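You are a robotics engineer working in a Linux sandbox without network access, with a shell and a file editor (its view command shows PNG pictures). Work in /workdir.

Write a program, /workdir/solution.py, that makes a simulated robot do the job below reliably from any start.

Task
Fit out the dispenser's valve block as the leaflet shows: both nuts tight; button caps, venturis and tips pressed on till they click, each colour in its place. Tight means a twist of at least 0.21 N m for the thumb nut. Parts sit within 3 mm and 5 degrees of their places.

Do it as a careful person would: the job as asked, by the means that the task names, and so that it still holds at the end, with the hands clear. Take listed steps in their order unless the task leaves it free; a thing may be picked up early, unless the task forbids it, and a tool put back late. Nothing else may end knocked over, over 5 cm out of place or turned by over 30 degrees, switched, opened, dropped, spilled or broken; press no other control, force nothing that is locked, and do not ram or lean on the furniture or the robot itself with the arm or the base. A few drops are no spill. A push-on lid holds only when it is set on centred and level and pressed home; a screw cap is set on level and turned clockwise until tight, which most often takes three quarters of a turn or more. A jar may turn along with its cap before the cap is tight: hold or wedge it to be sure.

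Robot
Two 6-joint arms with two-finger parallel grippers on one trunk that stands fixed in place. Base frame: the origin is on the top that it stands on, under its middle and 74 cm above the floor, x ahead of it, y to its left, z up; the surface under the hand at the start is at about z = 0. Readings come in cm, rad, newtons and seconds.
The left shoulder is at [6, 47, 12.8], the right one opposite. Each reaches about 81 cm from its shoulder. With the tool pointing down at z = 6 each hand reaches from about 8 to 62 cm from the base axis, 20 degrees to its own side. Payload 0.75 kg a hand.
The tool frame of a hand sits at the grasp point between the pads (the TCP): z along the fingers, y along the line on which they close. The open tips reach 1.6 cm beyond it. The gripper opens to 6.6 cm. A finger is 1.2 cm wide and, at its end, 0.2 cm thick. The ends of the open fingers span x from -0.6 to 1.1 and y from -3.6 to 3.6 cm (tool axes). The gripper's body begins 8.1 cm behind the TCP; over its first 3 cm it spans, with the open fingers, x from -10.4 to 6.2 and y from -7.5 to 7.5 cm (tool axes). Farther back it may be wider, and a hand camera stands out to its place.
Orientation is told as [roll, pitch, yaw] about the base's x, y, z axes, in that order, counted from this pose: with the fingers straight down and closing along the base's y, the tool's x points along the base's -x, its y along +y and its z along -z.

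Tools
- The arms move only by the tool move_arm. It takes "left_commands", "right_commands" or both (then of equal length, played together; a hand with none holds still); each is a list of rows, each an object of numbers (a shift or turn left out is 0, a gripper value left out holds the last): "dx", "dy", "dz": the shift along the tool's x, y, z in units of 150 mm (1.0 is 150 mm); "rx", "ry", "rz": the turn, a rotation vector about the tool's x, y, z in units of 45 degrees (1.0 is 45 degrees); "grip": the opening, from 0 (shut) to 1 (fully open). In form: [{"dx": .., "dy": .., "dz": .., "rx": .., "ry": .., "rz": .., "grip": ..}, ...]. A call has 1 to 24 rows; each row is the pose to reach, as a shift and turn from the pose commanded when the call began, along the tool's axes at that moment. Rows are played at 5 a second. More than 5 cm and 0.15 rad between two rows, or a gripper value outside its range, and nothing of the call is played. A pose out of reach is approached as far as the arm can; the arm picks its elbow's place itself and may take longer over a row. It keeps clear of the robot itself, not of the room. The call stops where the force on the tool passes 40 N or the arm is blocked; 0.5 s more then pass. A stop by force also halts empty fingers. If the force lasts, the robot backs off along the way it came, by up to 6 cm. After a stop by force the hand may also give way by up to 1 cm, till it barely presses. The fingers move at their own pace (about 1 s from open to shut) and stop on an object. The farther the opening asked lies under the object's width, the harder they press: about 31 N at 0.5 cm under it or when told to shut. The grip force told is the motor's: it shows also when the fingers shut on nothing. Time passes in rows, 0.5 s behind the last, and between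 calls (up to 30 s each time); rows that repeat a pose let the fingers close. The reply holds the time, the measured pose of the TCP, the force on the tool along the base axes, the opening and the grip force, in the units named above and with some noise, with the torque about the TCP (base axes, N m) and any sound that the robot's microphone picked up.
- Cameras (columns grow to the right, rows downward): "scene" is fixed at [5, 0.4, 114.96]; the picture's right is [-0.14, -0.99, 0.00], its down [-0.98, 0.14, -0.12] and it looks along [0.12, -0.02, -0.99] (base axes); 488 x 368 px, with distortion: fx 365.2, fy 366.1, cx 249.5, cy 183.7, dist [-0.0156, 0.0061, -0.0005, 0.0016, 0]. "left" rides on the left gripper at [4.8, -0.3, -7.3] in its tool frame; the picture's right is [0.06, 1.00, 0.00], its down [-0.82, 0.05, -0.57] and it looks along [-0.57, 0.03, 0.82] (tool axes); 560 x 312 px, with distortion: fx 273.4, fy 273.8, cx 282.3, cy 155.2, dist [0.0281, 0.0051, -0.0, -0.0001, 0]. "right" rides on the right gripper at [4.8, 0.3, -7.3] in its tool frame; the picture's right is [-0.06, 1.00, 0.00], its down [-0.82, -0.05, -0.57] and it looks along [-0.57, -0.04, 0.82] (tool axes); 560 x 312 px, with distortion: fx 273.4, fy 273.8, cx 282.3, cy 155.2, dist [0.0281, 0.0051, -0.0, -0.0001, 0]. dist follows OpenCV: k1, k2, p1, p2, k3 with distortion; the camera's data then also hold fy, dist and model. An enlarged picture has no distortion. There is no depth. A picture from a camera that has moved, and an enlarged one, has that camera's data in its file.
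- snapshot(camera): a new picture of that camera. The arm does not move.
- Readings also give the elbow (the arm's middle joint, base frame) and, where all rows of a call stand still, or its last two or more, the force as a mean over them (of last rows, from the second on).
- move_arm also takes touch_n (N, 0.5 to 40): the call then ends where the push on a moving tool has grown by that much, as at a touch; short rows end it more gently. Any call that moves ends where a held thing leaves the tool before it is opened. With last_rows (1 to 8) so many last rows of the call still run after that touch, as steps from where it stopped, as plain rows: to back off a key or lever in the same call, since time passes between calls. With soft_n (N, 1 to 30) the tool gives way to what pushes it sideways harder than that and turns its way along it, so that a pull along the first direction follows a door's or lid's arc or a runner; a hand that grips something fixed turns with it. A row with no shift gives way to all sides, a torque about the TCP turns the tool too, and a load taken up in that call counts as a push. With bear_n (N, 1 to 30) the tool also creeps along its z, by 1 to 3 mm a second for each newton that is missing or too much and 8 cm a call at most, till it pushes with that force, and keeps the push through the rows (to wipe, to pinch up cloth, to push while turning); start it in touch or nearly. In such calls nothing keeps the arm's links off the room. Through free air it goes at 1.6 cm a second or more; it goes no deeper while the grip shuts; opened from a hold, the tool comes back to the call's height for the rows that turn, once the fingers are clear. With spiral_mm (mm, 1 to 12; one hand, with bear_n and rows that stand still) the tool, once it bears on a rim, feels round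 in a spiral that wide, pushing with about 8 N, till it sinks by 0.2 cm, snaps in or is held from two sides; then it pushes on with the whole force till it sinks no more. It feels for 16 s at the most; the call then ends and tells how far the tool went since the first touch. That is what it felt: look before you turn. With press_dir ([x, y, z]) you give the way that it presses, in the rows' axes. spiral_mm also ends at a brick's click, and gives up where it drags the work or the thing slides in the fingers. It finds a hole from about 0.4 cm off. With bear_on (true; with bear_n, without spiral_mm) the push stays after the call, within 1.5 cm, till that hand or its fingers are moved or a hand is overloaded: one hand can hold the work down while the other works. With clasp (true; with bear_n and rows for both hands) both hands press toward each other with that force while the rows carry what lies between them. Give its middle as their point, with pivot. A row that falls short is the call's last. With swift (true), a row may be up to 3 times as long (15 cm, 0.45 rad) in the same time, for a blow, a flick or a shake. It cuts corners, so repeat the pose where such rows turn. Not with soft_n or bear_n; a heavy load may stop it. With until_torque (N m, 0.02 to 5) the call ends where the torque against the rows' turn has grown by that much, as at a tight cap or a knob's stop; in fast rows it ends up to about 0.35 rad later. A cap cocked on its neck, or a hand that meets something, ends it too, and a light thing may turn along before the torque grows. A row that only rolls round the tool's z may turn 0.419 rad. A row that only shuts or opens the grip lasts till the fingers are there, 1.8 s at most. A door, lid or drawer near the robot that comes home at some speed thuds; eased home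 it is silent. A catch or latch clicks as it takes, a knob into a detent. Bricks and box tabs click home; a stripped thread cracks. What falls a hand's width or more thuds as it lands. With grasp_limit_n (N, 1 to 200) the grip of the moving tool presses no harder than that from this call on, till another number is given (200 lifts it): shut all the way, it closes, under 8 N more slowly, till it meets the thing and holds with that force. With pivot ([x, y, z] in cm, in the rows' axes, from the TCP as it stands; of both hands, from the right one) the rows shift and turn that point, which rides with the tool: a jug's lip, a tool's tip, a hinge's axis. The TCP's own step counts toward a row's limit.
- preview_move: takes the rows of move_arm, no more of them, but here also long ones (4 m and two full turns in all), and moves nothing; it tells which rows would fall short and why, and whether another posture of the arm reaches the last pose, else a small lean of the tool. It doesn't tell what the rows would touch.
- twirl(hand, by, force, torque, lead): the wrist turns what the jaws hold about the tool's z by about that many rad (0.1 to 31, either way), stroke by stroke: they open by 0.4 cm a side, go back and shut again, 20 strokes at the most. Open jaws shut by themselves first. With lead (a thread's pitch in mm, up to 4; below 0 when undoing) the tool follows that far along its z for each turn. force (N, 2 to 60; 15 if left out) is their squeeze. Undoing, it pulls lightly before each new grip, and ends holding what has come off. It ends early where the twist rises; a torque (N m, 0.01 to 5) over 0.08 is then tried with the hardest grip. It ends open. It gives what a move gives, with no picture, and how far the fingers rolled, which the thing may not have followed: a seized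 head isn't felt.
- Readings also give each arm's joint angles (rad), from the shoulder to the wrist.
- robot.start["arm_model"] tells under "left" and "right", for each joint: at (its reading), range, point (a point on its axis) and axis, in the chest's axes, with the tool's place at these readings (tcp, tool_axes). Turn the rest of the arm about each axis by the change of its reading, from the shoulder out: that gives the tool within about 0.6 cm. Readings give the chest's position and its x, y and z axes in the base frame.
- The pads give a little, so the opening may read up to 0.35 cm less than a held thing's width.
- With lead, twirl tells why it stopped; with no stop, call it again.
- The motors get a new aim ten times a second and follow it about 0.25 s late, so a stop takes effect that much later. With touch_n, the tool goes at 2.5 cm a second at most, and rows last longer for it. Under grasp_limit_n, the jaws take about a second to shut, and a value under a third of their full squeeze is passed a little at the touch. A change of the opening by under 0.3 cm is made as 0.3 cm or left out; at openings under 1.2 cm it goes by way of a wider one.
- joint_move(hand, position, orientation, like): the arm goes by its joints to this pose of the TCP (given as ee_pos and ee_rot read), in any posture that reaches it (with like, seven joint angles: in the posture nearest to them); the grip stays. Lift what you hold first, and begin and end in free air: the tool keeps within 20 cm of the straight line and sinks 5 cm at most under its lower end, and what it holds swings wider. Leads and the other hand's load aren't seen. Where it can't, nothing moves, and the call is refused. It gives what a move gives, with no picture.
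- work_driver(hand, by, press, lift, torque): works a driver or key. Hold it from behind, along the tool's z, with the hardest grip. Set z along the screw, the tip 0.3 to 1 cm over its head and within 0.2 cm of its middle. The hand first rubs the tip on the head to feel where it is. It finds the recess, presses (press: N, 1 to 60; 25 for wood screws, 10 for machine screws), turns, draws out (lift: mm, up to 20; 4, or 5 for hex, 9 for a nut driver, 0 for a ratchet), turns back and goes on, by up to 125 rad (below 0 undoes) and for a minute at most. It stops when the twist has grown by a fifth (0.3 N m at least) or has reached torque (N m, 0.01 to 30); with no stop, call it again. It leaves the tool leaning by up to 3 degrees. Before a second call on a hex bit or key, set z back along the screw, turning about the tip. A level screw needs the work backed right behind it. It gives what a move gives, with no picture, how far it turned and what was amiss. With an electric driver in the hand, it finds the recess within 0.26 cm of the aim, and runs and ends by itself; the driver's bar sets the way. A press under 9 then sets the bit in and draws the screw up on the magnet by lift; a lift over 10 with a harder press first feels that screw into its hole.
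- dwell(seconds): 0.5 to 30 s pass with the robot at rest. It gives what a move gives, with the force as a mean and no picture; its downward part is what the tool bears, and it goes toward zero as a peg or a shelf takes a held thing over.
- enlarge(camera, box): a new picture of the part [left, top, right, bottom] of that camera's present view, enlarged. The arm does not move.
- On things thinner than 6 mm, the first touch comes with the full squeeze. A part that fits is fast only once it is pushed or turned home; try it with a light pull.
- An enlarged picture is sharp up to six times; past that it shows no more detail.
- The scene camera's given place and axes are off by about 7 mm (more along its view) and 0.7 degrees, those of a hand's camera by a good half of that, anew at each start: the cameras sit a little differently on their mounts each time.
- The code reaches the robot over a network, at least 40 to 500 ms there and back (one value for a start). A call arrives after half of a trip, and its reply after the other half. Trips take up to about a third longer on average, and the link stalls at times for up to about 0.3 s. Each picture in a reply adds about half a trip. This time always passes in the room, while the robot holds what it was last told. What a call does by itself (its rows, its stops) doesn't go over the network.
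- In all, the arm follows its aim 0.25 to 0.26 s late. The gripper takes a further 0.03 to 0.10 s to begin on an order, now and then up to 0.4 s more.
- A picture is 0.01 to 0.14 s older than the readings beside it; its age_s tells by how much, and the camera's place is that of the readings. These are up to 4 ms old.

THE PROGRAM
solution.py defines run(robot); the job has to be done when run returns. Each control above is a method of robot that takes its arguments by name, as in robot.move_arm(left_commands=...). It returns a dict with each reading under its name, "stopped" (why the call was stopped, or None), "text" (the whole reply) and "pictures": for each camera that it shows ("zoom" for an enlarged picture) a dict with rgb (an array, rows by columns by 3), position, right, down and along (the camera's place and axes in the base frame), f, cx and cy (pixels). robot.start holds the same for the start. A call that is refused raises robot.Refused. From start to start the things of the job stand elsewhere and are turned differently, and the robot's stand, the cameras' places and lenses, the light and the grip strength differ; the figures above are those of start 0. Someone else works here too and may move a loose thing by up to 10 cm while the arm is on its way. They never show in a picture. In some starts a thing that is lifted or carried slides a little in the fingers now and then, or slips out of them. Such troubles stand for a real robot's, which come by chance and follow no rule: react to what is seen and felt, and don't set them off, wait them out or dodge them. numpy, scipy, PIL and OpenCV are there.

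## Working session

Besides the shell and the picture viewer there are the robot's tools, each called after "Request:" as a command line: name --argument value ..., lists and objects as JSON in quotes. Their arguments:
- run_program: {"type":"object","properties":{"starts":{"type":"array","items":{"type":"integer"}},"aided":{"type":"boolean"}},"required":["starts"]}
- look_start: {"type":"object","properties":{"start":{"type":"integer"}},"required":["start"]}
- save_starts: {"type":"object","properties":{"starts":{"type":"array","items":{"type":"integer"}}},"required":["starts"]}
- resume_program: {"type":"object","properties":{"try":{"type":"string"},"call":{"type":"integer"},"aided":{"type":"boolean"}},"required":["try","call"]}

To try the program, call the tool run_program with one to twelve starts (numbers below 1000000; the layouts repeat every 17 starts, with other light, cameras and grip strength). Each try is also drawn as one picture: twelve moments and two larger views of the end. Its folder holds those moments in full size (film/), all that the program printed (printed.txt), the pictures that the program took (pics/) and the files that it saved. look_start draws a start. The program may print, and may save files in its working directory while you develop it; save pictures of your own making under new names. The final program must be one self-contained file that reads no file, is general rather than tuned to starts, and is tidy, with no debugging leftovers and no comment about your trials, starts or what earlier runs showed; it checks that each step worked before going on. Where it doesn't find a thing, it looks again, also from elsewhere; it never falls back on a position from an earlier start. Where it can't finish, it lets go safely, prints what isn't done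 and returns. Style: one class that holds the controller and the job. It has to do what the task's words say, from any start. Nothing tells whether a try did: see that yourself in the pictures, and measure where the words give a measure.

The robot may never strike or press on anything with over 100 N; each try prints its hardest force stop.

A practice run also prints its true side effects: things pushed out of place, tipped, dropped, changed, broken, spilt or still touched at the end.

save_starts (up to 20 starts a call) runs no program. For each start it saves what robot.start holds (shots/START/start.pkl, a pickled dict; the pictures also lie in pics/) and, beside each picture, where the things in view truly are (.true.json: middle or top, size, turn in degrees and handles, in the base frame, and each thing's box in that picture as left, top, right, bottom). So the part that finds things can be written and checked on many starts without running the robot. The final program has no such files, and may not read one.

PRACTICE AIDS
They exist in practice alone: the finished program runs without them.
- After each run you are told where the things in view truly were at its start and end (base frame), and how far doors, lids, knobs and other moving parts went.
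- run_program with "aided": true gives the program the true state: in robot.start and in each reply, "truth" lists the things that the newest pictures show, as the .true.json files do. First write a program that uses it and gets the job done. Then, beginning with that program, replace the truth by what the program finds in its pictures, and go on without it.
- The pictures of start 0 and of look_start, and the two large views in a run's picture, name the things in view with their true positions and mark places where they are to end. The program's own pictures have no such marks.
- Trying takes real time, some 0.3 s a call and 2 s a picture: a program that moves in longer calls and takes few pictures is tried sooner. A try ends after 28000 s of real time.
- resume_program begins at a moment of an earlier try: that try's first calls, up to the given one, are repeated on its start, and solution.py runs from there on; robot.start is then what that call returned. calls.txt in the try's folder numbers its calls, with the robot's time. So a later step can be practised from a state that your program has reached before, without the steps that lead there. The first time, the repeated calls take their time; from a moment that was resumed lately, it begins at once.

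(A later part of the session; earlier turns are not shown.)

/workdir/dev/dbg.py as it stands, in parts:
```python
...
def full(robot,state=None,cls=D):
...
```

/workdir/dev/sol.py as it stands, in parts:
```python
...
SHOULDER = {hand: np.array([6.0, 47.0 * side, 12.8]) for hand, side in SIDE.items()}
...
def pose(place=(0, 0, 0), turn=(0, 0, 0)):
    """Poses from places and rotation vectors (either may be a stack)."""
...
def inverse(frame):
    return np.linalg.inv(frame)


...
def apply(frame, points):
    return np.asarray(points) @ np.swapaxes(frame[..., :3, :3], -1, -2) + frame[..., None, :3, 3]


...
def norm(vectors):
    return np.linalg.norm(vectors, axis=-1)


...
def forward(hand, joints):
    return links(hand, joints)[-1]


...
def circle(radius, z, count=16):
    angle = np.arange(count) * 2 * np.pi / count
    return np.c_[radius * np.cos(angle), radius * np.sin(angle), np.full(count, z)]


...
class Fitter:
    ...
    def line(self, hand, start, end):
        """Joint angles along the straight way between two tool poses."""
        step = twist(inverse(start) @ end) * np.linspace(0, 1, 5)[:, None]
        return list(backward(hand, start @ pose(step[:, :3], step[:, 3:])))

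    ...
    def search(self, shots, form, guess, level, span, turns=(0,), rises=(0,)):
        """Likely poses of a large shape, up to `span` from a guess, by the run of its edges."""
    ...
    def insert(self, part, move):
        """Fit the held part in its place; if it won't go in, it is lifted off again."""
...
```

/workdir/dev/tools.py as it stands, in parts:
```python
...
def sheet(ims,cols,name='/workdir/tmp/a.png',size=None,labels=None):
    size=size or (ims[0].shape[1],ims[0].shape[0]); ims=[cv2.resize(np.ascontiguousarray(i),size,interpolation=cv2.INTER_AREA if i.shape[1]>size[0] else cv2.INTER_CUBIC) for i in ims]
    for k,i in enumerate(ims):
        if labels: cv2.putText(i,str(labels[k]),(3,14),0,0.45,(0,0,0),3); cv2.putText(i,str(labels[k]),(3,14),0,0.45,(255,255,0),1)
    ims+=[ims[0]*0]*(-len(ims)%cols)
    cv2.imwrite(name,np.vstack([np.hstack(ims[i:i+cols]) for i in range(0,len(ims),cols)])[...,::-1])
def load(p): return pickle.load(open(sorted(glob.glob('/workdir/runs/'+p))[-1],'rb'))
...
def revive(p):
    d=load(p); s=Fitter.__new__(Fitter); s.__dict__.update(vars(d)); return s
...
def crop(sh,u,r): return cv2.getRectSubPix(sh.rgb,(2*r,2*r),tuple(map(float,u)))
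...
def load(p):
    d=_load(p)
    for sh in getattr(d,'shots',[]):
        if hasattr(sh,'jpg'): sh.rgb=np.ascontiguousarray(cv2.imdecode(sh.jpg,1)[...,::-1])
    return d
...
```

```bash
cd /workdir && cat dev/dbg.py dev/tools.py dev/brief.py dev/ed.py; cat solution.py; nproc; free -g
```

```text
import sys,pickle,time,copy,traceback
sys.path.insert(0,'/workdir/dev')
from sol import *
np.set_printoptions(linewidth=200,suppress=True,precision=2)
def slim(sh):
    d=SimpleNamespace(**{k:v for k,v in vars(sh).items() if k in ('hand','f','width','centre','reading','truth','time','tag','tool','camera','call')})
    d.jpg=cv2.imencode('.jpg',sh.rgb[...,::-1],[cv2.IMWRITE_JPEG_QUALITY,97,cv2.IMWRITE_JPEG_SAMPLING_FACTOR,cv2.IMWRITE_JPEG_SAMPLING_FACTOR_444])[1]; return d
def tell(p): return f"{p.kind}/{p.colour}{centre_of(p).round(1)}{'L%.0f'%np.degrees(np.arctan2(p.frame[1,2],p.frame[0,2])) if lies(p.frame) else '^v'[int(p.frame[2,2]<0)]}:{p.merit:.2f}"
def tilt(T): return round(float(np.degrees(np.arccos(np.clip(-T[2,2],-1,1)))))
class D(Fitter):
    def __init__(s,robot,state=None):
        s.log=[]; s.shots=[]; s.tag=''; s.t0=time.time(); s.calls=0; s.out=open('log.txt','w'); s.last=None
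        if state is None: Fitter.__init__(s,robot)
        else:
            Fitter.__init__(s,SimpleNamespace(start=pickle.load(open('/workdir/shots/0/start.pkl','rb'))))
            s.__dict__.update(pickle.load(open(state,'rb')) if isinstance(state,str) else state); s.robot=robot; s.reply={**s.reply,**robot.start}
    def say(s,*a): print(f"[{s.calls} {s.reply['time']:.0f}]",*a,file=s.out,flush=True)
    def call(s,name,**k):
        try: r=Fitter.call(s,name,**k)
        except s.robot.Refused as e: s.say('REFUSED',name,e); raise
        s.calls+=1
        if name not in('enlarge','preview_move'):
            s.log.append(dict(call=s.calls,name=name,tag=s.tag,args={a:b for a,b in k.items() if 'commands' not in a},reply={a:b for a,b in r.items() if a not in('pictures','truth','arm_model')}))
            L=[l for l in r['text'].splitlines() if not l.startswith(('left_','right_','chest','time')) and 'joints allow' not in l and 'stops so far' not in l]
            if r.get('stopped') or L: s.say('TEXT',name,r.get('stopped'),' / '.join(L)[:400])
        return r
    def state(s): return {k:v for k,v in vars(s).items() if k not in('robot','log','shots','t0','out')}
    def checkpoint(s,name=None):
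        d=s.state(); d['reply']={k:v for k,v in d['reply'].items() if k!='pictures'}
        pickle.dump(d,open(f'cp{s.calls}.pkl','wb')); name and s.say('checkpoint',name,'real',round(time.time()-s.t0))
    def play(s,hand,c,*a,**k):
        q0=s.joints(hand)-s.offset[hand]
        ok=Fitter.play(s,hand,c,*a,**k); s.log[-1].update(hand=hand,commands=np.array(c),q0=q0,q=s.joints(hand)-s.offset[hand])
        return ok
    def shoot(s,hand,*a,**k):
        sh=Fitter.shoot(s,hand,*a,**k); sh.truth=s.reply.get('truth'); sh.time=s.reply['time']; sh.tag=s.tag; sh.call=s.calls
        s.shots.append(slim(sh)); return sh
    def dump(s,name='D.pkl'):
        pickle.dump(SimpleNamespace(**{k:v for k,v in vars(s).items() if k not in('robot','out')}),open(name,'wb'))
    def fit(s,*a,**k):
        s.last=Fitter.fit(s,*a,**k); s.scores=getattr(s,'scores',[])[-12:]+[round(float(s.last.score),2)]; return s.last
    def survey(s,*a,**k):
        s.tag='survey'; s.say('SURVEY',a,k); r=Fitter.survey(s,*a,**k); s.say('surveyed',len(s.boards),s.leaflet is not None,len(s.those('loose'))); return r
    def fit_out(s,kind):
        s.say('STEP',kind); s.checkpoint(kind); r=Fitter.fit_out(s,kind); s.say('STEP END',kind,r); return r
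    def move_on(s,p,*a):
        if not p.examined: s.checkpoint()
        return Fitter.move_on(s,p,*a)
    def shift_away(s,p): s.say('SHIFT',tell(p)); return Fitter.shift_away(s,p)
    def set_aside(s,h): s.say('SET ASIDE'); return Fitter.set_aside(s,h)
    def enter(s,p,h,T): r=Fitter.enter(s,p,h,T); s.say('enter',r,round(s.height(h,T),2)); return r
    def stir(s,h,T):
        a=s.height(h,T); r=Fitter.stir(s,h,T); s.say(f' STIR {a:.2f}->',((s.tool(h)-T)@s.held[h].in_hand)[:3,3],s.reply[h+'_contact_force']); return r
    def on_seat(s,*a): r=Fitter.on_seat(s,*a); s.say(' on seat',round(r.score,2),r.count,round(r.rise,2)); return r
    def learn(s,h):
        s.tag='cal'; r=Fitter.learn(s,h); s.say('learn',h,r,len(s.sightings),s.offset[h]*57.3,twist(s.block)); return r
    def revise(s,shots):
        old=s.those('loose'); Fitter.revise(s,shots); new=s.those('loose')
        s.say('revise','-',[tell(p) for p in old if p.state!='loose'],'+',[tell(p) for p in new if not any(p is q for q in old)])
    def identify(s,shots,p):
        s.scores=[]; c=centre_of(p); r=Fitter.identify(s,shots,p); s.say(' identify',r,tell(p),centre_of(p)-c,s.scores); return r
    def examine(s,p):
        s.tag='examine '+p.kind; s.say('EXAMINE',tell(p)); return Fitter.examine(s,p)
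    def plan(s,p,*a,**k):
        t=time.process_time(); m=Fitter.plan(s,p,*a,**k)
        s.say('PLAN',tell(p),*([m.hand,round(m.cost,1),tilt(m.take),tilt(m.put),'open',round(m.opening,1),m.goal[:3,3],m.goal[:3,2],m.place] if m else ['NONE']),f'{time.process_time()-t:.1f}s'); return m
    def take(s,p,m):
        s.tag='take '+p.kind; s.scores=[]; c=centre_of(p); r=Fitter.take(s,p,m); s.say('take',p.state,s.scores,centre_of(p)-c,'w',s.width(m.hand),s.reply[m.hand+'_gripper_force'],s.reply[m.hand+'_contact_force']); s.tag='carry '+p.kind; return r
    def put_down(s,p,m):
        r=Fitter.put_down(s,p,m); s.say('put',p.state,p.examined,s.scores[-1:],centre_of(p)-middle(p.kind,m.goal)); return r
    def look_in_hand(s,h):
        p=s.held[h]; old=p.in_hand; s.scores=[]; r=Fitter.look_in_hand(s,h)
        s.say(' in hand',s.scores,middle(p.kind,p.in_hand)-middle(p.kind,old),twist(p.in_hand@inverse(old))[3:]*57,'w',s.width(h)); return r
    def block_here(s,sh):
        b=Fitter.block_here(s,sh); d=b@inverse(s.block); s.say(' block',s.scores[-1],s.last.count,(d@sh.tool-sh.tool)[:3,3],twist(d)[3:]*57); return b
    def nudge(s,h,T,P,w):
        n=s.calls; m=s.miss(h,T,P); Fitter.nudge(s,h,T,P,w); s.calls>n and s.say(f' nudge {m:.2f}->{s.miss(h,T,P):.2f} in',s.calls-n)
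    def push(s,h,T,F):
        r=Fitter.push(s,h,T,F); s.say(f' push {F}',((s.tool(h)-T)@s.held[h].in_hand)[:3,3] if s.held[h] else None,s.reply[h+'_contact_force'],s.width(h)); return r
    def let_go(s,h,*a):
        f=s.reply[h+'_contact_force']; p=s.held[h]; Fitter.let_go(s,h,*a); s.say(' let go',f,p.frame[:3,3],p.frame[:3,2]*57)
    def truth(s,name): return [(t['centre'],t['yaw'],t['tilt'],*[(k,v) for k,v in t.items() if k not in('name','centre','yaw','tilt','size','box','foot_top_z')]) for t in s.reply.get('truth',[]) if name in t['name']]
def full(robot,state=None,cls=D):
    s=cls(robot,state)
    try:
        if state is None: s.work()
        else:
            s.locate_block=s.learn=lambda *a:True; real=s.survey
            def skip(): del s.survey,s.locate_block,s.learn
            s.survey=skip; s.work()
    except Exception: s.say(traceback.format_exc()); print('CRASH')
    finally: s.say('END real',round(time.time()-s.t0),sorted(s.done)); s.dump()
import sys,pickle,glob,time,json
sys.path.insert(0,'/workdir/dev')
from sol import *
np.set_printoptions(linewidth=200,suppress=True,precision=3)
def sheet(ims,cols,name='/workdir/tmp/a.png',size=None,labels=None):
    size=size or (ims[0].shape[1],ims[0].shape[0]); ims=[cv2.resize(np.ascontiguousarray(i),size,interpolation=cv2.INTER_AREA if i.shape[1]>size[0] else cv2.INTER_CUBIC) for i in ims]
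    for k,i in enumerate(ims):
        if labels: cv2.putText(i,str(labels[k]),(3,14),0,0.45,(0,0,0),3); cv2.putText(i,str(labels[k]),(3,14),0,0.45,(255,255,0),1)
    ims+=[ims[0]*0]*(-len(ims)%cols)
    cv2.imwrite(name,np.vstack([np.hstack(ims[i:i+cols]) for i in range(0,len(ims),cols)])[...,::-1])
def load(p): return pickle.load(open(sorted(glob.glob('/workdir/runs/'+p))[-1],'rb'))
def bare(offset=None,mount=None):
    s=Fitter.__new__(Fitter); s.offset=offset or {h:np.zeros(6) for h in SIDE}; s.mount=mount; s.sightings=[]; s.parts=[]; s.fixtures=[]; return s
def overlay(shot,items,z=1,mask=True):
    im=cv2.resize(shot.rgb,None,fx=z,fy=z,interpolation=cv2.INTER_CUBIC).copy()
    if mask: cv2.drawContours(im,[((c+.5)*z).astype(int) for c in cv2.findContours(shot.free.astype(np.uint8),cv2.RETR_LIST,cv2.CHAIN_APPROX_NONE)[0]],-1,(255,0,255),1)
    for form,T in items:
        for u in Fitter.edges(shot,form,T)[1]:
            u=((u+.5)*z-.5).round().astype(int); im[u[1]:u[1]+1+(z>1),u[0]:u[0]+1+(z>1)]=(0,255,0)
    return im
def revive(p):
    d=load(p); s=Fitter.__new__(Fitter); s.__dict__.update(vars(d)); return s
def mosaic(s,shots,level=0,corner=(-10,-75),size=(475,750),cell=0.2):
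    best=np.zeros(size[::-1]); out=np.zeros(size[::-1]+(3,),np.uint8); X,Y=np.meshgrid(np.arange(size[0])*cell+corner[0],np.arange(size[1])*cell+corner[1])
    for sh in shots:
        s.develop(sh); e=sh.camera[:3,3]; w=(s.from_above(sh,sh.free,corner,size,cell,level)>0.99)*e[2]/np.sqrt((X-e[0])**2+(Y-e[1])**2+e[2]**2)
        m=w>best; best[m]=w[m]; out[m]=s.from_above(sh,sh.rgb,corner,size,cell,level)[m]
    return np.ascontiguousarray(out.transpose(1,0,2)[::-1,::-1])
def crop(sh,u,r): return cv2.getRectSubPix(sh.rgb,(2*r,2*r),tuple(map(float,u)))
def closeups(sts=(0,2,3,6,7,11,15)):
    C={}
    for st in sts:
        s=revive(f'014_start{st}/D.pkl')
        for sh in s.shots:
            if isinstance(sh.tag,tuple) and sh.f>400:
                s.develop(sh); C.setdefault(sh.tag[0],[]).append((st,sh,project(sh,sh.tag[1][None])[0]))
    return C
def parfit(s,make,par,items,free,scales=(4,3,2,1.5,1,1),spread=(1,1,.5,.05,.05,.05),verbose=True):
    """items: list of [shots, frame, others]; joint GN over shared params and per-item poses."""
    par=dict(par)
    for sc in scales:
        form=make(par); H=np.eye(len(free))*4; g=np.zeros(len(free)); scs=[]
        for it in items:
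            f=s.fit(it[0],form,it[1],spread,scales=(sc,sc),others=it[2]); it[1]=f.frame; scs.append(f.score); rows=[]
            for sh in it[0]:
                P,U,N=s.edges(sh,form,f.frame,it[2])
                if not len(P): continue
                eye=apply(inverse(f.frame),[sh.camera[:3,3]])[0]; step=5*norm(eye)/sh.f
                L=apply(f.frame,outline(form,eye,step)[0]); idx=np.argmin(norm(P[:,None]-L[None]),1)
                cols=[]
                for k in free:
                    L2=outline(make({**par,k:par[k]+1e-6}),eye,step)[0]
                    if len(L2)!=len(L): cols.append(0*idx); continue
                    cols.append(((project(sh,apply(f.frame,L2)[idx])-U)*N).sum(1)/1e-6)
                for j in range(6):
                    d=np.zeros(6); d[j]=1e-6; A=pose(f.frame[:3,3]); cols.append(((project(sh,apply(A@pose(d[:3],d[3:])@inverse(A),P))-U)*N).sum(1)/1e-6)
                o,w=s.nearest_edge(sh,U,N,sc); rows.append(np.c_[np.transpose(cols),o,w/(1+(o/sc)**2)**2])
            if not rows: continue
            R=np.vstack(rows); J,o,w=R[:,:-2],R[:,-2],R[:,-1]; A=J.T@(J*w[:,None]); b=J.T@(w*o); n=len(free)
            K=A[:n,n:]@np.linalg.inv(A[n:,n:]+np.diag(1/np.square(spread))); H+=A[:n,:n]-K@A[n:,:n]; g+=b[:n]-K@b[n:]
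        for k,d in zip(free,np.linalg.solve(H,g)): par[k]+=float(d)
    if verbose: print({k:round(v,3) for k,v in par.items()},'score',np.round(np.percentile(scs,[0,50,100]),2))
    return par
def recal(s):
    s.sightings=[]
    for sh in s.shots:
        if sh.tag=='cal':
            s.develop(sh); f=s.fit([sh],BLOCK,s.block,(3,3,3,.1,.1,.1),scales=(3,2,1.5,1,1))
            if f.score>.65: s.note(sh,f)
    s.calibrate()
    for sh in s.shots: s.develop(sh)
    return s
_load=load
def load(p):
    d=_load(p)
    for sh in getattr(d,'shots',[]):
        if hasattr(sh,'jpg'): sh.rgb=np.ascontiguousarray(cv2.imdecode(sh.jpg,1)[...,::-1])
    return d
def show(p,lo,hi,cols=4,size=(420,234),every=1):
    s=revive(p+'/D.pkl') if isinstance(p,str) else p
    S=[sh for sh in s.shots if lo<=sh.call<=hi][::every]; sheet([sh.rgb for sh in S],cols,size=size,labels=[f'{sh.call} {sh.tag}' for sh in S])
if __name__=='__main__': show(sys.argv[1],*map(int,sys.argv[2:4]),every=int(sys.argv[4]) if sys.argv[4:] else 1)
"""python dev/brief.py RUN... : anomalies of a run's log"""
import sys,re,glob
for pat in sys.argv[1:]:
  for d in sorted(glob.glob('/workdir/runs/'+pat)):
    L=open(d+'/log.txt').read().splitlines(); print('==',d.split('/')[-1]); n=dict(take=0,put=0,exam=0); last=''
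    for l in L:
        m=re.match(r'\[(\d+) (\d+)\] +(.*)',l)
        if not m: print(l[:200]); continue
        t=m[3]; show=False
        n['take']+=t.startswith('take'); n['put']+=t.startswith('put '); n['exam']+=t.startswith('EXAMINE')
        if t.startswith(('EXAMINE','PLAN')): last=t.split()[1].split('[')[0]
        if t.startswith('TEXT'): show='snap' not in t and 'None stops so far' not in t and not ('twirl None' in t or 'rose to the torque' in t)
        elif t.startswith(('SURVEY (','STIR','SHIFT','SET ASIDE','REFUSED','Traceback','enter False','take loose','put held','put gone','NOTE')): show=True
        elif t.startswith('identify False'): show=True
        elif t.startswith('PLAN'): show='NONE' in t
        elif t.startswith('STEP END'): show='False' in t
        elif t.startswith('surveyed'): show=n['take']==0
        elif t.startswith('learn'): show='False' in t
        elif t.startswith('END'): show=True; t=t[:14]+f" done {t.count('(')} {n}"
        elif t.startswith('revise'): show=n['exam']>0 and '- [] ' not in t
        elif t.startswith('in hand'):
            v=re.findall(r'\[([^\]]*)\]',t); show=max(map(float,v[0].split(',')))<0.7 or max(abs(float(x)) for x in v[1].split())>0.3 or max(abs(float(x)) for x in v[2].split())>6
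        elif t.startswith('on seat'): show=float(t.split()[2])<0.6
        elif t.startswith('let go'): show=max(abs(float(x)) for x in re.findall(r'\[([^\]]*)\]',t)[0].split(','))>24
        if show: print(m[1],last if not t.startswith(('PLAN','identify','revise','SHIFT','END','SURVEY','surveyed')) else '',re.sub(r'\s+',' ',t)[:170])
def sub(path,a,b):
    path='/workdir/dev/parts/'+path if '/' not in path else path
    t=open(path).read(); assert t.count(a)==1,(path,a,t.count(a))
    open(path,'w').write(t.replace(a,b))
def cut(path,a,b,new):
    path='/workdir/dev/parts/'+path if '/' not in path else path
    t=open(path).read(); assert t.count(a)==1,(path,a,t.count(a)); i=t.index(a); j=t.index(b,i+1) if b else len(t)
    open(path,'w').write(t[:i]+new+t[j:])
import sys
sys.path.insert(0,'/workdir/dev')
from dbg import *
def run(robot): full(robot)
2
               total        used        free      shared  buff/cache   available
Mem:               3           0           3           0           0           3
Swap:              0           0           0
```

```bash
cd /workdir && ls runs | tr '\n' ' '; echo; grep -l preview_move runs/*/calls.txt | tr '\n' ' '; echo; grep -h "short by" runs/026_start8/log.txt | cut -c1-330 | head -5; python - <<'E'
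import pickle
s=pickle.load(open('/workdir/shots/0/start.pkl','rb'))
print(s['arm_model']['left'])
E
```

```text
002_start1 003_start4 004_start4 005_start4 006_start4 007_start4 007_start5 008_start4 009_start7 010_start7 011_start0 011_start8 012_start0 012_start8 013_start0 013_start2 014_start0 014_start11 014_start15 014_start2 014_start3 014_start6 014_start7 014_start8 015_start15 016_start15 017_start0 018_start0 019_start0 020_start0 021_start0 022_start0 023_start0 024_start0 025_start0 026_start15 026_start7 026_start8 
runs/003_start4/calls.txt runs/010_start7/calls.txt runs/018_start0/calls.txt runs/019_start0/calls.txt 
[419 842] TEXT move_arm None right hand out of reach, approached as far as the arm can: row 8 (row 8: the arm would meet the robot's body; short by 3.3 cm and 0.0 rad)
[446 884] TEXT move_arm None right hand out of reach, approached as far as the arm can: row 11 (row 11: the arm would meet the robot's body; short by 1.5 cm and 0.0 rad)
[455 899] TEXT move_arm None right hand out of reach, approached as far as the arm can: row 16 (row 16: the arm would meet the robot's body; short by 2.3 cm and 0.0 rad)
[468 918] TEXT move_arm None right hand out of reach, approached as far as the arm can: row 6 (row 6: the arm would meet the robot's body; short by 1.0 cm and 0.0 rad)
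[474 928] TEXT move_arm None right hand out of reach, approached as far as the arm can: row 11 (row 11: the arm would meet the robot's body; short by 2.5 cm and 0.0 rad)
{'at': [0.94248, 0.51417, 0.0, 0.75852, -0.00035, 1.88565, 0.93742], 'range': [[-3.05433, 3.05433], [-1.81514, 1.22173], [0.0, 0.0], [0.03491, 3.10669], [-3.05433, 3.05433], [-1.8326, 2.19911], [-3.05433, 3.05433]], 'point': [[6.0, 47.0, -4.8], [6.0, 47.0, 0.0], [6.0, 47.0, 0.0], [17.72, 30.87, 23.2], [28.96, 15.4, 29.07], [34.57, 7.67, 32.01], [34.48, 7.81, 21.53]], 'axis': [[0.0, 0.0, -1.0], [0.809, 0.5878, 0.0], [0.0, 0.0, 0.0], [0.809, 0.5878, 0.0], [-0.5618, 0.7733, -0.2937], [0.809, 0.5879, 0.0004], [0.0095, -0.0138, 0.9999]], 'slides': [False, False, False, False, False, False, False], 'tcp': [34.39, 7.94, 12.04], 'tool_axes': [[-1.0, 0.0041, 0.0088], [0.0042, 0.9999, 0.0137], [-0.0087, 0.0138, -0.9999]]}
```

View /workdir/start0/pics/000_scene.png

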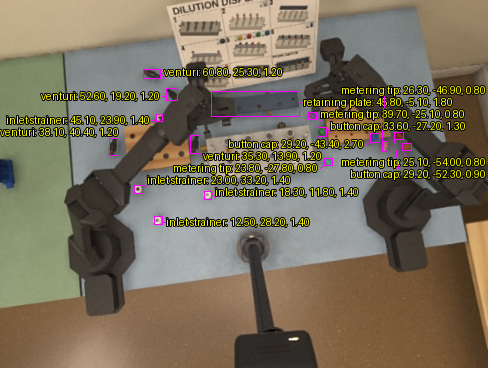

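```bash
cd /workdir && ls runs/003_start4 runs/010_start7 runs/018_start0 runs/019_start0; head -c 1500 runs/019_start0/printed.txt; echo; head -c 1200 runs/010_start7/printed.txt; echo;  head -c 1500 runs/003_start4/printed.txt; grep -m3 preview runs/019_start0/calls.txt | cut -c1-300
```

```text
runs/003_start4:
calls.txt
film
film.png
pics
printed.txt
solution.py

runs/010_start7:
L.pkl
S.pkl
calls.txt
film
film.png
pics
printed.txt
solution.py

runs/018_start0:
calls.txt
film
film.png
log.txt
pics
prev.pkl
printed.txt
solution.py

runs/019_start0:
calls.txt
film
film.png
log.txt
pics
prev.pkl
printed.txt
solution.py

102.44240212440491
183.57326412200928

['Refused', 'start']
dict_keys(['stopped', 'text', 'time', 'left_ee_pos', 'left_ee_rot', 'left_contact_force', 'left_moment', 'left_width', 'left_gripper_force', 'left_joint angles', 'left_elbow', 'right_ee_pos', 'right_ee_rot', 'right_contact_force', 'right_moment', 'right_width', 'right_gripper_force', 'right_joint angles', 'right_elbow', 'chest position', 'chest axes', 'truth', 'pictures', 'arm_model'])
[{'name': 'inlet strainer', 'centre': [46.6, 30.6, 1.4], 'size': [2.3, 2.2, 2.7], 'yaw': 136.0, 'tilt': 0, 'foot_top_z': [0.0, 2.7]}, {'name': 'inlet strainer', 'centre': [22.8, 20.6, 1.4], 'size': [2.3, 2.2, 2.7], 'yaw': 104.0, 'tilt': 0, 'foot_top_z': [0.0, 2.7]}, {'name': 'inlet strainer', 'centre': [48.3, 16.9, 1.4], 'size': [2.3, 2.2, 2.7], 'yaw': 81.0, 'tilt': 0, 'foot_top_z': [0.0, 2.7]}, {'name': 'inlet strainer', 'centre': [22.9, 28.4, 1.4], 'size': [2.3, 2.2, 2.7], 'yaw': 3.0, 'tilt': 0, 'foot_top_z': [0.0, 2.7]}, {'name': 'retaining plate', 'centre': [45.4, -11.2, 1.8], 'size': [32.4, 5.4, 0.8], 'yaw': -91.0, 'tilt': 0, 'foot_top_z': [1.4, 2.2]}, {'name': 'venturi', 'centre': [35.4, 42.4, 1.2], 'size':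 [2.3, 2.3, 5.6], 'yaw': -39.0, 'tilt': 90, 'foot_top_z': [0.0, 2.3]}, {'name': 'metering tip', 'centre': [38.4, -23.6, 0.8], 'size': [1.5, 1.5, 3.0], 'yaw': 104.0, 'tilt': 90, 'foot_top_z': [0.0, 1.5]}, {'name': 'button cap', 'centre': [49.6, -22.7, 0.9], 'size': [2.6, 2.6, 1.8], 'yaw': 13.0, 'tilt': 0, 'foot_top_z': [0.0, 1.8]}, {'name': 'venturi', 'centre': [18.06 9.1 s preview_move
7 9.2 s preview_move
8 9.2 s preview_move
```

```bash
cd /workdir && cat runs/018_start0/solution.py; echo ------; cat runs/019_start0/solution.py; python - <<'E'
import pickle,collections,re,numpy as np
np.set_printoptions(linewidth=200,suppress=True,precision=2)
for r in ('018','019'):
    P=pickle.load(open(f'/workdir/runs/{r}_start0/prev.pkl','rb'))
    print(len(P),type(P[0]),[type(x) for x in P[0]])
    print(str(P[0])[-700:])
E
```

```text
import sys
sys.path.insert(0,'/workdir/dev')
from dbg import *
def run(robot):
    s=D(robot); rng=np.random.default_rng(0); out=[]
    for h in SIDE: s.travel(h,PARK[h])
    for h,N in (('right',520),('left',160)):
        q0=backward(h,s.aim[h]); n=0
        while n<N:
            r=rng.uniform(6,30) if rng.random()<.65 else rng.uniform(25,62); a=rng.uniform(-1.6,1.6) if r<30 else -SIDE[h]*rng.uniform(0.9,1.7)
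            T=pose(SHOULDER[h]*(1,1,0)+(r*np.cos(a),r*np.sin(a),rng.uniform(1,22) if rng.random()<.5 else rng.uniform(1,5)))@spin(2,rng.uniform(0,6.3))@spin(1,np.pi+rng.uniform(0,.95))@spin(2,rng.uniform(0,6.3))
            q=backward(h,T)
            if (q<[-1.7,-1.5,.3,-2.9,.3,-2.95]).any() or (q>[1.7,1.2,3.0,2.9,2.15,2.95]).any(): continue
            Q=q0+(q-q0)*(np.linspace(0,1,25)[1:,None]**.6)
            steps=twist(inverse(s.aim[h])@forward(h,Q))/([15]*3+[np.pi/4]*3)
            rows=[dict(zip(('dx','dy','dz','rx','ry','rz'),st)) for st in steps.tolist()]; n+=1
            try: t=robot.preview_move(**{h+'_commands':rows})['text']
            except robot.Refused as e: t='REFUSED '+str(e)
            out.append((h,Q,t))
    pickle.dump(out,open('prev.pkl','wb'))
------
import sys
sys.path.insert(0,'/workdir/dev')
from dbg import *
def run(robot):
    s=D(robot); out=[]
    for h in SIDE: s.travel(h,PARK[h])
    for h,N,w,seed in (('right',450,3.5,0),('right',60,6.6,0),('left',60,3.5,0)):
        rng=np.random.default_rng(seed); s.grip(h,w); q0=backward(h,s.aim[h]); n=0
        while n<N:
            a=rng.uniform(-.6,1.0); z=rng.uniform(.8,5) if rng.random()<.7 else rng.uniform(5,22); az=rng.normal(0,1.0)
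            R=spin(2,a+az)@spin(1,np.pi+rng.uniform(0,.95))@spin(2,rng.uniform(0,6.3))
            r=np.r_[24,np.linspace(21,9,19)]; T=pose(SHOULDER['right']*(1,1,0)+np.c_[r*np.cos(a),r*np.sin(a),z+0*r])@R
            Q=backward('right',T); q=Q[8]
            if (q<[-1.05,-1.5,.3,-2.9,.3,-2.6]).any() or (q>[1.25,1.2,3.0,2.9,2.15,2.6]).any(): continue
            Q=np.vstack([np.linspace(q0,Q[0],6)[1:-1],Q]); steps=twist(inverse(s.aim[h])@forward(h,Q))
            for k in range(1,24):
                v=steps[k,3:]; alt=v*(1-2*np.pi/norm(v))
                if norm(alt-steps[k-1,3:])<norm(v-steps[k-1,3:]): steps[k,3:]=alt
            steps=steps/([15]*3+[np.pi/4]*3)
            rows=[dict(zip(('dx','dy','dz','rx','ry','rz'),st)) for st in steps.tolist()]; n+=1
            try: t=robot.preview_move(**{h+'_commands':rows})['text']
            except robot.Refused as e: t='REFUSED '+str(e)
            out.append((h,Q,t))
    pickle.dump(out,open('prev.pkl','wb'))
680 <class 'tuple'> [<class 'str'>, <class 'numpy.ndarray'>, <class 'str'>]
3, -1.35],
       [-0.67, -0.48,  2.21, -0.18,  1.74, -1.43],
       [-0.7 , -0.48,  2.22, -0.19,  1.75, -1.5 ],
       [-0.74, -0.48,  2.23, -0.2 ,  1.76, -1.57],
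       [-0.77, -0.48,  2.23, -0.21,  1.76, -1.64],
       [-0.8 , -0.48,  2.24, -0.22,  1.77, -1.71],
       [-0.83, -0.47,  2.25, -0.22,  1.78, -1.77],
       [-0.86, -0.47,  2.25, -0.23,  1.79, -1.84],
       [-0.89, -0.47,  2.26, -0.24,  1.79, -1.9 ],
       [-0.92, -0.47,  2.27, -0.25,  1.8 , -1.96],
       [-0.95, -0.47,  2.27, -0.25,  1.81, -2.02],
       [-0.98, -0.47,  2.28, -0.26,  1.81, -2.08],
       [-1.01, -0.47,  2.28, -0.27,  1.82, -2.13],
       [-1.04, -0.47,  2.29, -0.27,  1.83, -2.19]]), 'every row is in reach')
570 <class 'tuple'> [<class 'str'>, <class 'numpy.ndarray'>, <class 'str'>]
56],
       [ 0.47,  0.23,  2.34, -0.04,  1.34, -0.56],
       [ 0.47,  0.22,  2.37, -0.04,  1.33, -0.56],
       [ 0.47,  0.21,  2.39, -0.04,  1.32, -0.56],
       [ 0.47,  0.19,  2.41, -0.04,  1.31, -0.56],
       [ 0.47,  0.18,  2.44, -0.04,  1.3 , -0.56],
       [ 0.48,  0.16,  2.46, -0.03,  1.29, -0.56],
       [ 0.48,  0.15,  2.49, -0.03,  1.28, -0.56],
       [ 0.48,  0.14,  2.51, -0.03,  1.27, -0.55],
       [ 0.48,  0.12,  2.54, -0.03,  1.26, -0.55],
       [ 0.48,  0.11,  2.56, -0.03,  1.25, -0.55]]), "right hand would fall short: row 19, 20, 21, 22, 23, 24 (row 19: the arm would meet the robot's body; short by 1.0 cm and 0.0 rad; no clear posture reaches the last pose from here)")
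```

```bash
cd /workdir && cat > tmp/r1.py <<'E'
import sys; sys.path.insert(0,'/workdir/dev')
from tools import *
import re
P=pickle.load(open('/workdir/runs/018_start0/prev.pkl','rb'))
rows=[]
for h,Q,t in P:
    if abs(Q[-1,0])<1.1: continue
    m=re.search(r'\(row (\d+): ([^;]*);',t)
    if m:
        k=int(m[1])-1; T=forward(h,Q[k]); 
        rows.append((Q[k,0],h,Q[k].round(2),round(float(norm((T[:3,3]-SHOULDER[h])[:2])),1),round(T[2,3],1),m[2][:30],t.split(';')[-1][:60]))
    else:
        T=forward(h,Q[-1]); rows.append((Q[-1,0],h,Q[-1].round(2),round(float(norm((T[:3,3]-SHOULDER[h])[:2])),1),round(T[2,3],1),'OK',''))
rows.sort(key=lambda r:r[0])
R=[r for r in rows if r[0]>1.2]
print(len(R))
for r in R[::max(1,len(R)//45)]: print(*r[1:])
E
python tmp/r1.py
```

```text
150
right [ 1.2   0.15  1.94 -0.79  0.66 -1.47] 46.7 11.4 joint 6 at its end (1 is at th  it does with the tool turned by [0.087, 0.384, 0.349] rad a
right [ 1.2   0.05  2.29 -0.07  0.6   2.82] 33.2 2.2 OK 
right [ 1.21 -0.68  2.68 -0.15  1.06 -0.81] 15.1 7.8 the arm would meet the robot's  no clear posture reaches the last pose from here)
right [ 1.22 -0.66  2.52  0.14  1.35  0.32] 13.9 11.8 OK 
right [ 1.23  0.35  1.81 -0.09  1.28  1.93] 34.9 3.1 OK 
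right [ 1.25 -0.37  2.34 -0.34  0.95  1.55] 27.5 12.5 OK 
right [ 1.26  0.32  1.69 -0.28  1.11 -1.41] 43.3 7.5 OK 
right [ 1.26  0.09  2.39 -0.76  0.87  1.59] 28.5 1.7 OK 
right [ 1.27 -0.12  2.61 -0.63  1.3   0.41] 16.1 5.8 the arm would meet the robot's  it does with the tool turned by [-0.209, 0.244, -0.419] rad
left [ 1.27  0.03  2.38 -0.08  1.1   0.27] 19.9 1.8 OK 
left [ 1.28  0.07  2.27 -0.4   0.89 -1.6 ] 29.2 2.4 joint 6 at its end (1 is at th  another posture of the arm reaches the last pose)
left [ 1.28 -0.34  2.66  0.34  0.59  2.06] 23.0 3.7 OK 
left [1.3  0.5  1.39 0.3  0.76 0.3 ] 57.9 9.6 OK 
right [ 1.3   0.47  1.41 -0.05  0.88 -1.85] 54.9 9.1 joint 6 at its end (1 is at th  no clear posture reaches the last pose from here)
right [1.31 0.51 1.27 0.04 1.37 1.31] 49.1 10.1 OK 
right [ 1.31 -0.1   2.04 -0.51  1.26  2.56] 32.1 14.9 OK 
right [ 1.32  0.7   0.96  0.39  2.14 -0.58] 42.2 14.7 OK 
right [ 1.32  0.48  1.37  0.39  0.69 -1.61] 59.8 12.7 OK 
left [1.32 0.36 1.92 0.75 0.84 1.12] 43.1 2.1 OK 
right [1.33 0.24 1.99 0.1  1.03 1.42] 34.1 2.2 OK 
right [ 1.34 -0.67  2.45  0.14  0.59 -1.1 ] 29.5 19.6 OK 
right [ 1.34 -0.57  2.24 -0.02  1.2   1.76] 24.1 19.1 OK 
left [ 1.34  1.01  0.7   0.51  2.06 -0.01] 47.6 5.6 the arm would meet the robot's  no clear posture reaches the last pose from here)
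right [1.35 0.35 1.68 0.23 1.91 1.78] 28.9 12.3 the arm would meet the robot's  it does with the tool turned by [-0.105, 0.192, -0.14] rad 
right [1.35 0.11 2.01 0.33 1.01 1.03] 36.0 7.1 the arm would meet the robot's  it does with the tool turned by [-0.07, 0.524, 0.052] rad a
left [ 1.35  0.2   1.92 -0.33  1.21  1.4 ] 34.7 6.7 the arm would meet the robot's  it does with the tool turned by [-0.314, 0.419, -0.035] rad
right [ 1.35  0.46  1.53 -0.53  1.4   2.34] 43.6 7.9 the arm would meet the robot's  no clear posture reaches the last pose from here)
right [ 1.35  0.16  1.98 -0.03  1.13 -1.67] 33.5 5.7 the arm would meet the robot's  it does with the tool turned by [-0.192, 0.489, -0.07] rad 
left [ 1.36  0.25  2.05 -1.51  0.68  0.54] 48.4 9.5 the arm would meet the robot's  it does with the tool turned by [-0.157, 0.262, -0.419] rad
right [ 1.36  0.25  1.85 -0.12  0.99 -0.37] 40.4 5.5 the arm would meet the robot's  it does with the tool turned by [0.14, 0.506, 0.052] rad ab
right [ 1.36  0.1   1.88 -0.53  1.16 -1.52] 38.6 12.2 the arm would meet the robot's  it does with the tool turned by [0.419, 0.175, 0.262] rad a
right [ 1.36  0.04  2.08 -0.02  1.2  -0.85] 29.5 7.3 the arm would meet the robot's  it does with the tool turned by [-0.14, 0.489, -0.105] rad 
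right [ 1.36 -0.1   2.41  0.59  0.57 -1.21] 32.1 5.1 the arm would meet the robot's  it does with the tool turned by [0.035, 0.244, 0.087] rad a
right [1.36 0.24 1.73 0.05 1.21 1.04] 39.9 8.8 the arm would meet the robot's  no clear posture reaches the last pose from here)
right [ 1.36 -0.04  2.16  0.01  0.92  2.38] 32.3 7.4 the arm would meet the robot's  it does with the tool turned by [-0.209, 0.489, 0.052] rad 
left [ 1.36  0.13  2.32 -1.16  0.65  0.66] 37.0 3.4 the arm would meet the robot's  it does with the tool turned by [0.087, 0.244, -0.035] rad 
left [ 1.36  0.19  1.88 -0.07  1.08  0.47] 37.7 6.7 the arm would meet the robot's  it does with the tool turned by [-0.244, 0.454, -0.017] rad
right [ 1.37 -0.06  2.05  0.05  1.06  2.3 ] 33.4 11.2 the arm would meet the robot's  it does with the tool turned by [0.175, 0.489, 0.052] rad a
right [ 1.37 -0.3   1.94 -0.    1.69 -1.71] 23.1 21.7 the arm would meet the robot's  it does with the tool turned by [0.262, -0.017, 0.0] rad ab
right [1.37 0.46 1.07 0.01 1.59 1.01] 49.1 18.0 the arm would meet the robot's  no clear posture reaches the last pose from here)
right [ 1.37  0.21  2.1  -0.31  1.56  0.81] 22.6 6.5 the arm would meet the robot's  it does with the tool turned by [0.07, 0.367, -0.367] rad a
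left [1.37 1.   0.58 0.01 1.56 1.76] 58.6 4.0 the arm would meet the robot's  it does with the tool turned by [-0.489, 0.192, 0.0] rad ab
right [ 1.38  0.16  2.04 -0.95  0.85  1.34] 42.4 9.1 the arm would meet the robot's  it does with the tool turned by [-0.035, 0.506, 0.14] rad a
left [ 1.38 -0.39  2.33  0.    1.22 -0.63] 21.7 11.9 the arm would meet the robot's  it does with the tool turned by [0.122, 0.227, 0.0] rad abo
left [ 1.38  0.46  1.08 -0.18  1.51 -1.28] 50.5 18.5 the arm would meet the robot's  no clear posture reaches the last pose from here)
left [ 1.38  0.27  1.6  -0.62  1.33 -0.93] 43.7 14.7 the arm would meet the robot's  it does with the tool turned by [-0.122, 0.227, -0.07] rad 
right [ 1.38  0.45  1.51 -0.21  1.65 -0.73] 37.4 8.4 the arm would meet the robot's  no clear posture reaches the last pose from here)
right [ 1.39 -0.11  2.28 -0.4   0.74 -1.41] 33.1 8.0 the arm would meet the robot's  it does with the tool turned by [0.035, 0.489, 0.192] rad a
left [ 1.39  0.28  1.94 -0.71  1.21 -0.94] 37.1 6.4 the arm would meet the robot's  no clear posture reaches the last pose from here)
right [1.39 0.2  1.94 0.02 1.35 1.07] 30.4 6.3 the arm would meet the robot's  no clear posture reaches the last pose from here)
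```

```bash
cd /workdir && ls shots | tr '\n' ' '; cat > tmp/lay.py <<'E'
import sys; sys.path.insert(0,'/workdir/dev')
from tools import *
def layout(n):
    T={}
    for f in glob.glob(f'/workdir/shots/{n}/pics/*.true.json'):
        d=json.load(open(f)); d=d if isinstance(d,list) else d.get('things',d)
        for t in d: T[(t['name'],tuple(t['centre']))]=t
    return list(T.values())
if __name__=='__main__':
    import collections
    for n in range(17):
        L=layout(n); print(n,len(L),dict(collections.Counter(t['name'].split()[-1] for t in L)))
    print(L[0]); print([t for t in L if 'block' in t['name']])
E
python tmp/lay.py
```

```text
0 1 10 11 12 13 14 15 16 2 3 4 5 6 7 8 9 0 16 {'strainer': 4, 'plate': 1, 'venturi': 4, 'tip': 4, 'cap': 3}
1 16 {'strainer': 4, 'plate': 1, 'venturi': 4, 'tip': 4, 'cap': 3}
2 16 {'strainer': 4, 'plate': 1, 'venturi': 4, 'tip': 4, 'cap': 3}
3 16 {'strainer': 3, 'plate': 1, 'venturi': 4, 'tip': 4, 'cap': 4}
4 16 {'strainer': 4, 'plate': 1, 'venturi': 3, 'tip': 4, 'cap': 4}
5 16 {'strainer': 4, 'plate': 1, 'venturi': 4, 'tip': 4, 'cap': 3}
6 16 {'strainer': 4, 'plate': 1, 'venturi': 4, 'tip': 4, 'cap': 3}
7 16 {'strainer': 3, 'plate': 1, 'venturi': 4, 'tip': 4, 'cap': 4}
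8 16 {'strainer': 3, 'plate': 1, 'venturi': 4, 'tip': 4, 'cap': 4}
9 16 {'strainer': 4, 'plate': 1, 'venturi': 4, 'tip': 4, 'cap': 3}
10 16 {'strainer': 4, 'plate': 1, 'venturi': 4, 'tip': 4, 'cap': 3}
11 16 {'strainer': 4, 'plate': 1, 'venturi': 4, 'tip': 3, 'cap': 4}
12 16 {'strainer': 4, 'plate': 1, 'venturi': 3, 'tip': 4, 'cap': 3, 'nut': 1}
13 16 {'strainer': 4, 'plate': 1, 'venturi': 3, 'tip': 3, 'cap': 4, 'nut': 1}
14 16 {'strainer': 4, 'plate': 1, 'venturi': 4, 'tip': 4, 'cap': 3}
15 16 {'strainer': 4, 'plate': 1, 'venturi': 4, 'tip': 3, 'cap': 4}
16 16 {'strainer': 3, 'plate': 1, 'venturi': 4, 'tip': 4, 'cap': 4}
{'name': 'inlet strainer', 'centre': [35.9, 23.2, 1.4], 'size': [2.3, 2.2, 2.7], 'yaw': 10.0, 'tilt': 0, 'foot_top_z': [0.0, 2.7], 'box': [378, 86, 399, 103]}
[]
```

```bash
cd /workdir && cat > tmp/lay2.py <<'E'
import sys; sys.path.insert(0,'/workdir/tmp')
from lay import *
im=np.full((620,1150,3),255,np.uint8); u=lambda x,y:(int(575-y*8),int(560-x*8))
col=dict(strainer=(0,160,0),venturi=(0,0,0),tip=(255,0,0),cap=(0,0,255),nut=(200,0,200),plate=(150,150,150))
for h in SIDE:
    cv2.circle(im,u(*SHOULDER[h][:2]),int(10.6*8),(0,0,0),1); cv2.line(im,u(*SHOULDER[h][:2]),u(6+60*np.cos(1.33),SHOULDER[h][1]-SIDE[h]*60*np.sin(1.33)),(200,200,0),1)
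cv2.circle(im,u(0,0),44,(0,0,0),1)
rel=[]
for n in range(17):
    L=layout(n); P=[t for t in L if 'plate' in t['name']][0]; F=pose((*P['centre'][:2],0),(0,0,np.radians(P['yaw']%180-90)))
    print(n,P['centre'],P['yaw'],end=' | ')
    C=np.array([t['centre'] for t in L if t is not P]); d=norm(C[:,None,:2]-C[None,:,:2])+np.eye(len(C))*99
    print('min spacing',d.min().round(1))
    for t in L:
        k=t['name'].split()[-1]; x,y,z=t['centre']; cv2.circle(im,u(x,y),4,col[k],-1 if z<1.7 else 1)
        if k!='plate': rel.append(apply(inverse(F),[t['centre']])[0]+(13.5,0,0))
rel=np.array(rel); print(rel.min(0),rel.max(0)); print(np.percentile(rel[:,:2],[1,5,95,99],axis=0), np.abs(rel[:,1]).min())
for x in range(0,70,10): cv2.putText(im,str(x),u(x,70),0,.4,(0,0,0))
for y in range(-60,70,20): cv2.putText(im,str(y),u(-6,y),0,.4,(0,0,0))
im2=np.full((620,1150,3),255,np.uint8)
for x,y,z in rel: cv2.circle(im2,u(x+25,y),3,(0,0,0),-1 if z<1.7 else 1)
cv2.rectangle(im2,u(25-8.6,16.4),u(25+4.9,-16.4),(255,0,0)); cv2.rectangle(im2,u(25+10.8,16.2),u(25+16.2,-16.2),(255,0,0));cv2.rectangle(im2,u(25+23,21),u(25+42,-21),(255,0,0))
for s in (1,-1): cv2.rectangle(im2,u(25+5.6-7.5,s*22.4),u(25+13.1,s*42.4),(255,128,0))
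cv2.imwrite('/workdir/tmp/a.png',cv2.resize(np.vstack([im,im2])[...,::-1],None,fx=.8,fy=.8,interpolation=cv2.INTER_AREA))
E
python tmp/lay2.py
```

```text
0 [45.8, -5.1, 1.8] -91.0 | min spacing 4.4
1 [43.3, 3.9, 1.8] -85.0 | min spacing 3.4
2 [44.5, 3.5, 1.8] -90.0 | min spacing 4.5
3 [44.5, -6.5, 1.8] -90.0 | min spacing 5.2
4 [45.4, -11.2, 1.8] -91.0 | min spacing 5.5
5 [44.5, 3.5, 1.8] -90.0 | min spacing 3.7
6 [42.1, -1.9, 1.8] -95.0 | min spacing 5.5
7 [46.5, 1.7, 1.8] -82.0 | min spacing 4.7
8 [32.2, -11.2, 1.8] -85.0 | min spacing 4.6
9 [45.2, -7.2, 1.8] -89.0 | min spacing 5.7
10 [44.3, -6.3, 1.8] -85.0 | min spacing 3.8
11 [43.2, -9.4, 1.8] -89.0 | min spacing 3.7
12 [44.5, -6.5, 1.8] -90.0 | min spacing 4.1
13 [43.0, -8.3, 1.8] -89.0 | min spacing 3.8
14 [42.7, -8.8, 1.8] -90.0 | min spacing 3.7
15 [43.3, -0.3, 1.8] -83.0 | min spacing 5.8
16 [44.5, 3.5, 1.8] -90.0 | min spacing 5.0
[-21.933 -50.      0.7  ] [34.722 55.949  2.7  ]
[[-17.691 -48.867]
 [-14.227 -44.484]
 [ 24.816  46.6  ]
 [ 29.423  52.852]] 1.0999999999999996
```

View /workdir/tmp/a.png

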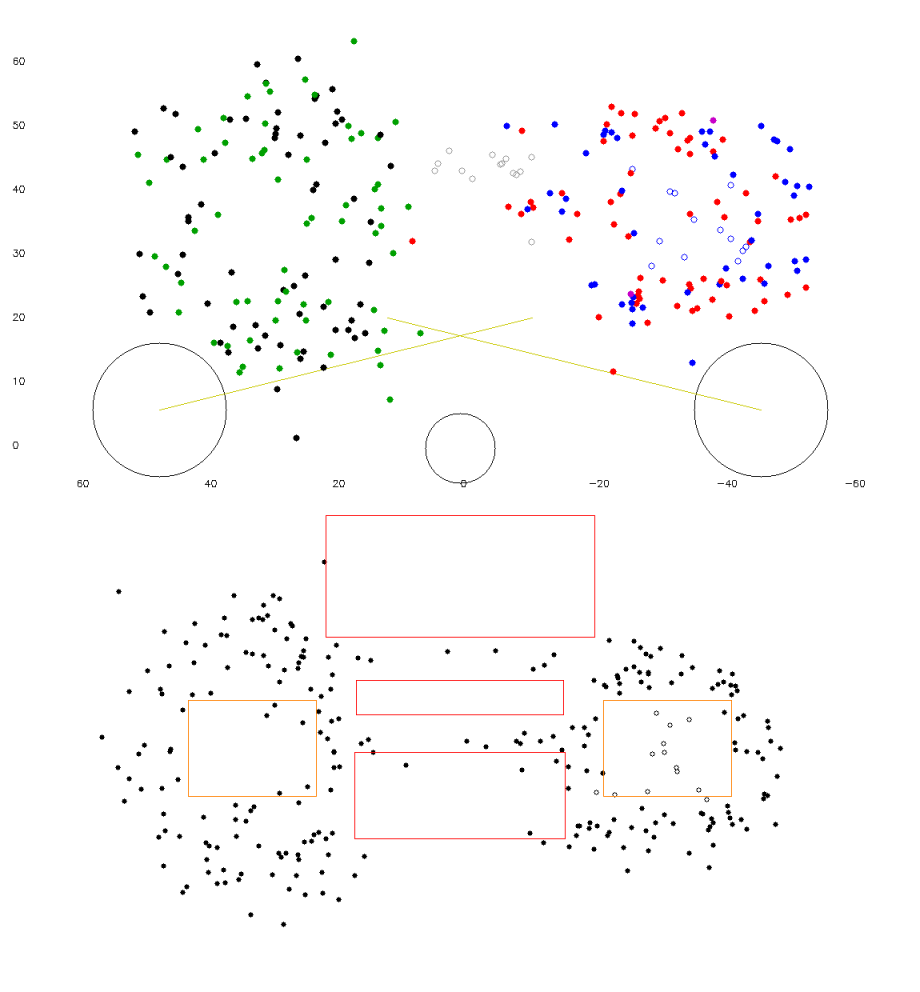

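```bash
cd /workdir && grep -n "nut" runs/026_start15/log.txt | grep -E "identify|EXAMINE" | cut -c1-170 | head -20; cat > tmp/n1.py <<'E'
import sys; sys.path.insert(0,'/workdir/dev')
from tools import *
s=revive('026_start15/D.pkl'); ims=[];L=[]
for sh in s.shots:
    if sh.tag=='examine nut' and sh.f>400:
        ims.append(crop(sh,(280,156),75)); L.append(sh.call)
sheet(ims[:8],4,size=(300,300),labels=L)
E
python tmp/n1.py
```

```text
100:[260 448] EXAMINE nut/black[ 39.1 -20.1   0.8]^:0.84
103:[264 457]  identify True nut/black[ 39.1 -19.9   0.8]^:0.84 [0.02 0.17 0.03] [0.87, 0.87, 0.87]
118:[286 650] EXAMINE nut/black[ 33.  -49.2   0.8]^:0.79
120:[291 657]  identify True nut/black[ 32.8 -49.    0.7]^:0.79 [-0.15  0.18 -0.03] [0.76, 0.76, 0.75]
153:[356 924] EXAMINE nut/black[31.5 13.2  8.6]^:0.79
155:[361 929]  identify True nut/black[31.5 13.2  8.6]^:0.79 [-0.   -0.    0.01] [0.66, 0.57, 0.65]
201:[448 1288] EXAMINE nut/black[42.  13.9  0.8]^:0.79
203:[451 1291]  identify True nut/black[42.1 13.9  0.7]^:0.79 [ 0.04 -0.03 -0.04] [0.83, 0.83, 0.83]
226:[492 1519] EXAMINE nut/black[31.6 13.2  8.6]^:0.79
228:[497 1524]  identify True nut/black[31.6 13.2  8.6]^:0.79 [-0.03  0.01  0.  ] [0.68, 0.68, 0.63]
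251:[535 1764] EXAMINE nut/black[31.5 13.3  8.5]^:0.79
253:[540 1769]  identify True nut/black[31.5 13.3  8.6]^:0.79 [-0.01 -0.01  0.01] [0.69, 0.54, 0.68]
269:[566 1813] EXAMINE nut/black[31.5 13.3  8.2]^:0.79
271:[571 1818]  identify True nut/black[31.5 13.3  8.2]^:0.79 [ 0.02 -0.03 -0.  ] [0.76, 0.76, 0.76]
287:[594 2024] EXAMINE nut/black[31.5 13.2  8.5]^:0.79
289:[599 2029]  identify True nut/black[31.5 13.2  8.5]^:0.79 [0.01 0.03 0.02] [0.68, 0.54, 0.67]
316:[642 2316] EXAMINE nut/black[31.5 13.3  8.5]^:0.79
318:[647 2321]  identify True nut/black[31.5 13.3  8.6]^:0.79 [0.02 0.02 0.02] [0.69, 0.56, 0.69]
348:[695 2588] EXAMINE nut/black[31.6 13.3  8.7]^:0.79
350:[700 2593]  identify True nut/black[31.5 13.3  8.6]^:0.79 [-0.03  0.   -0.  ] [0.46, 0.67, 0.65]
```

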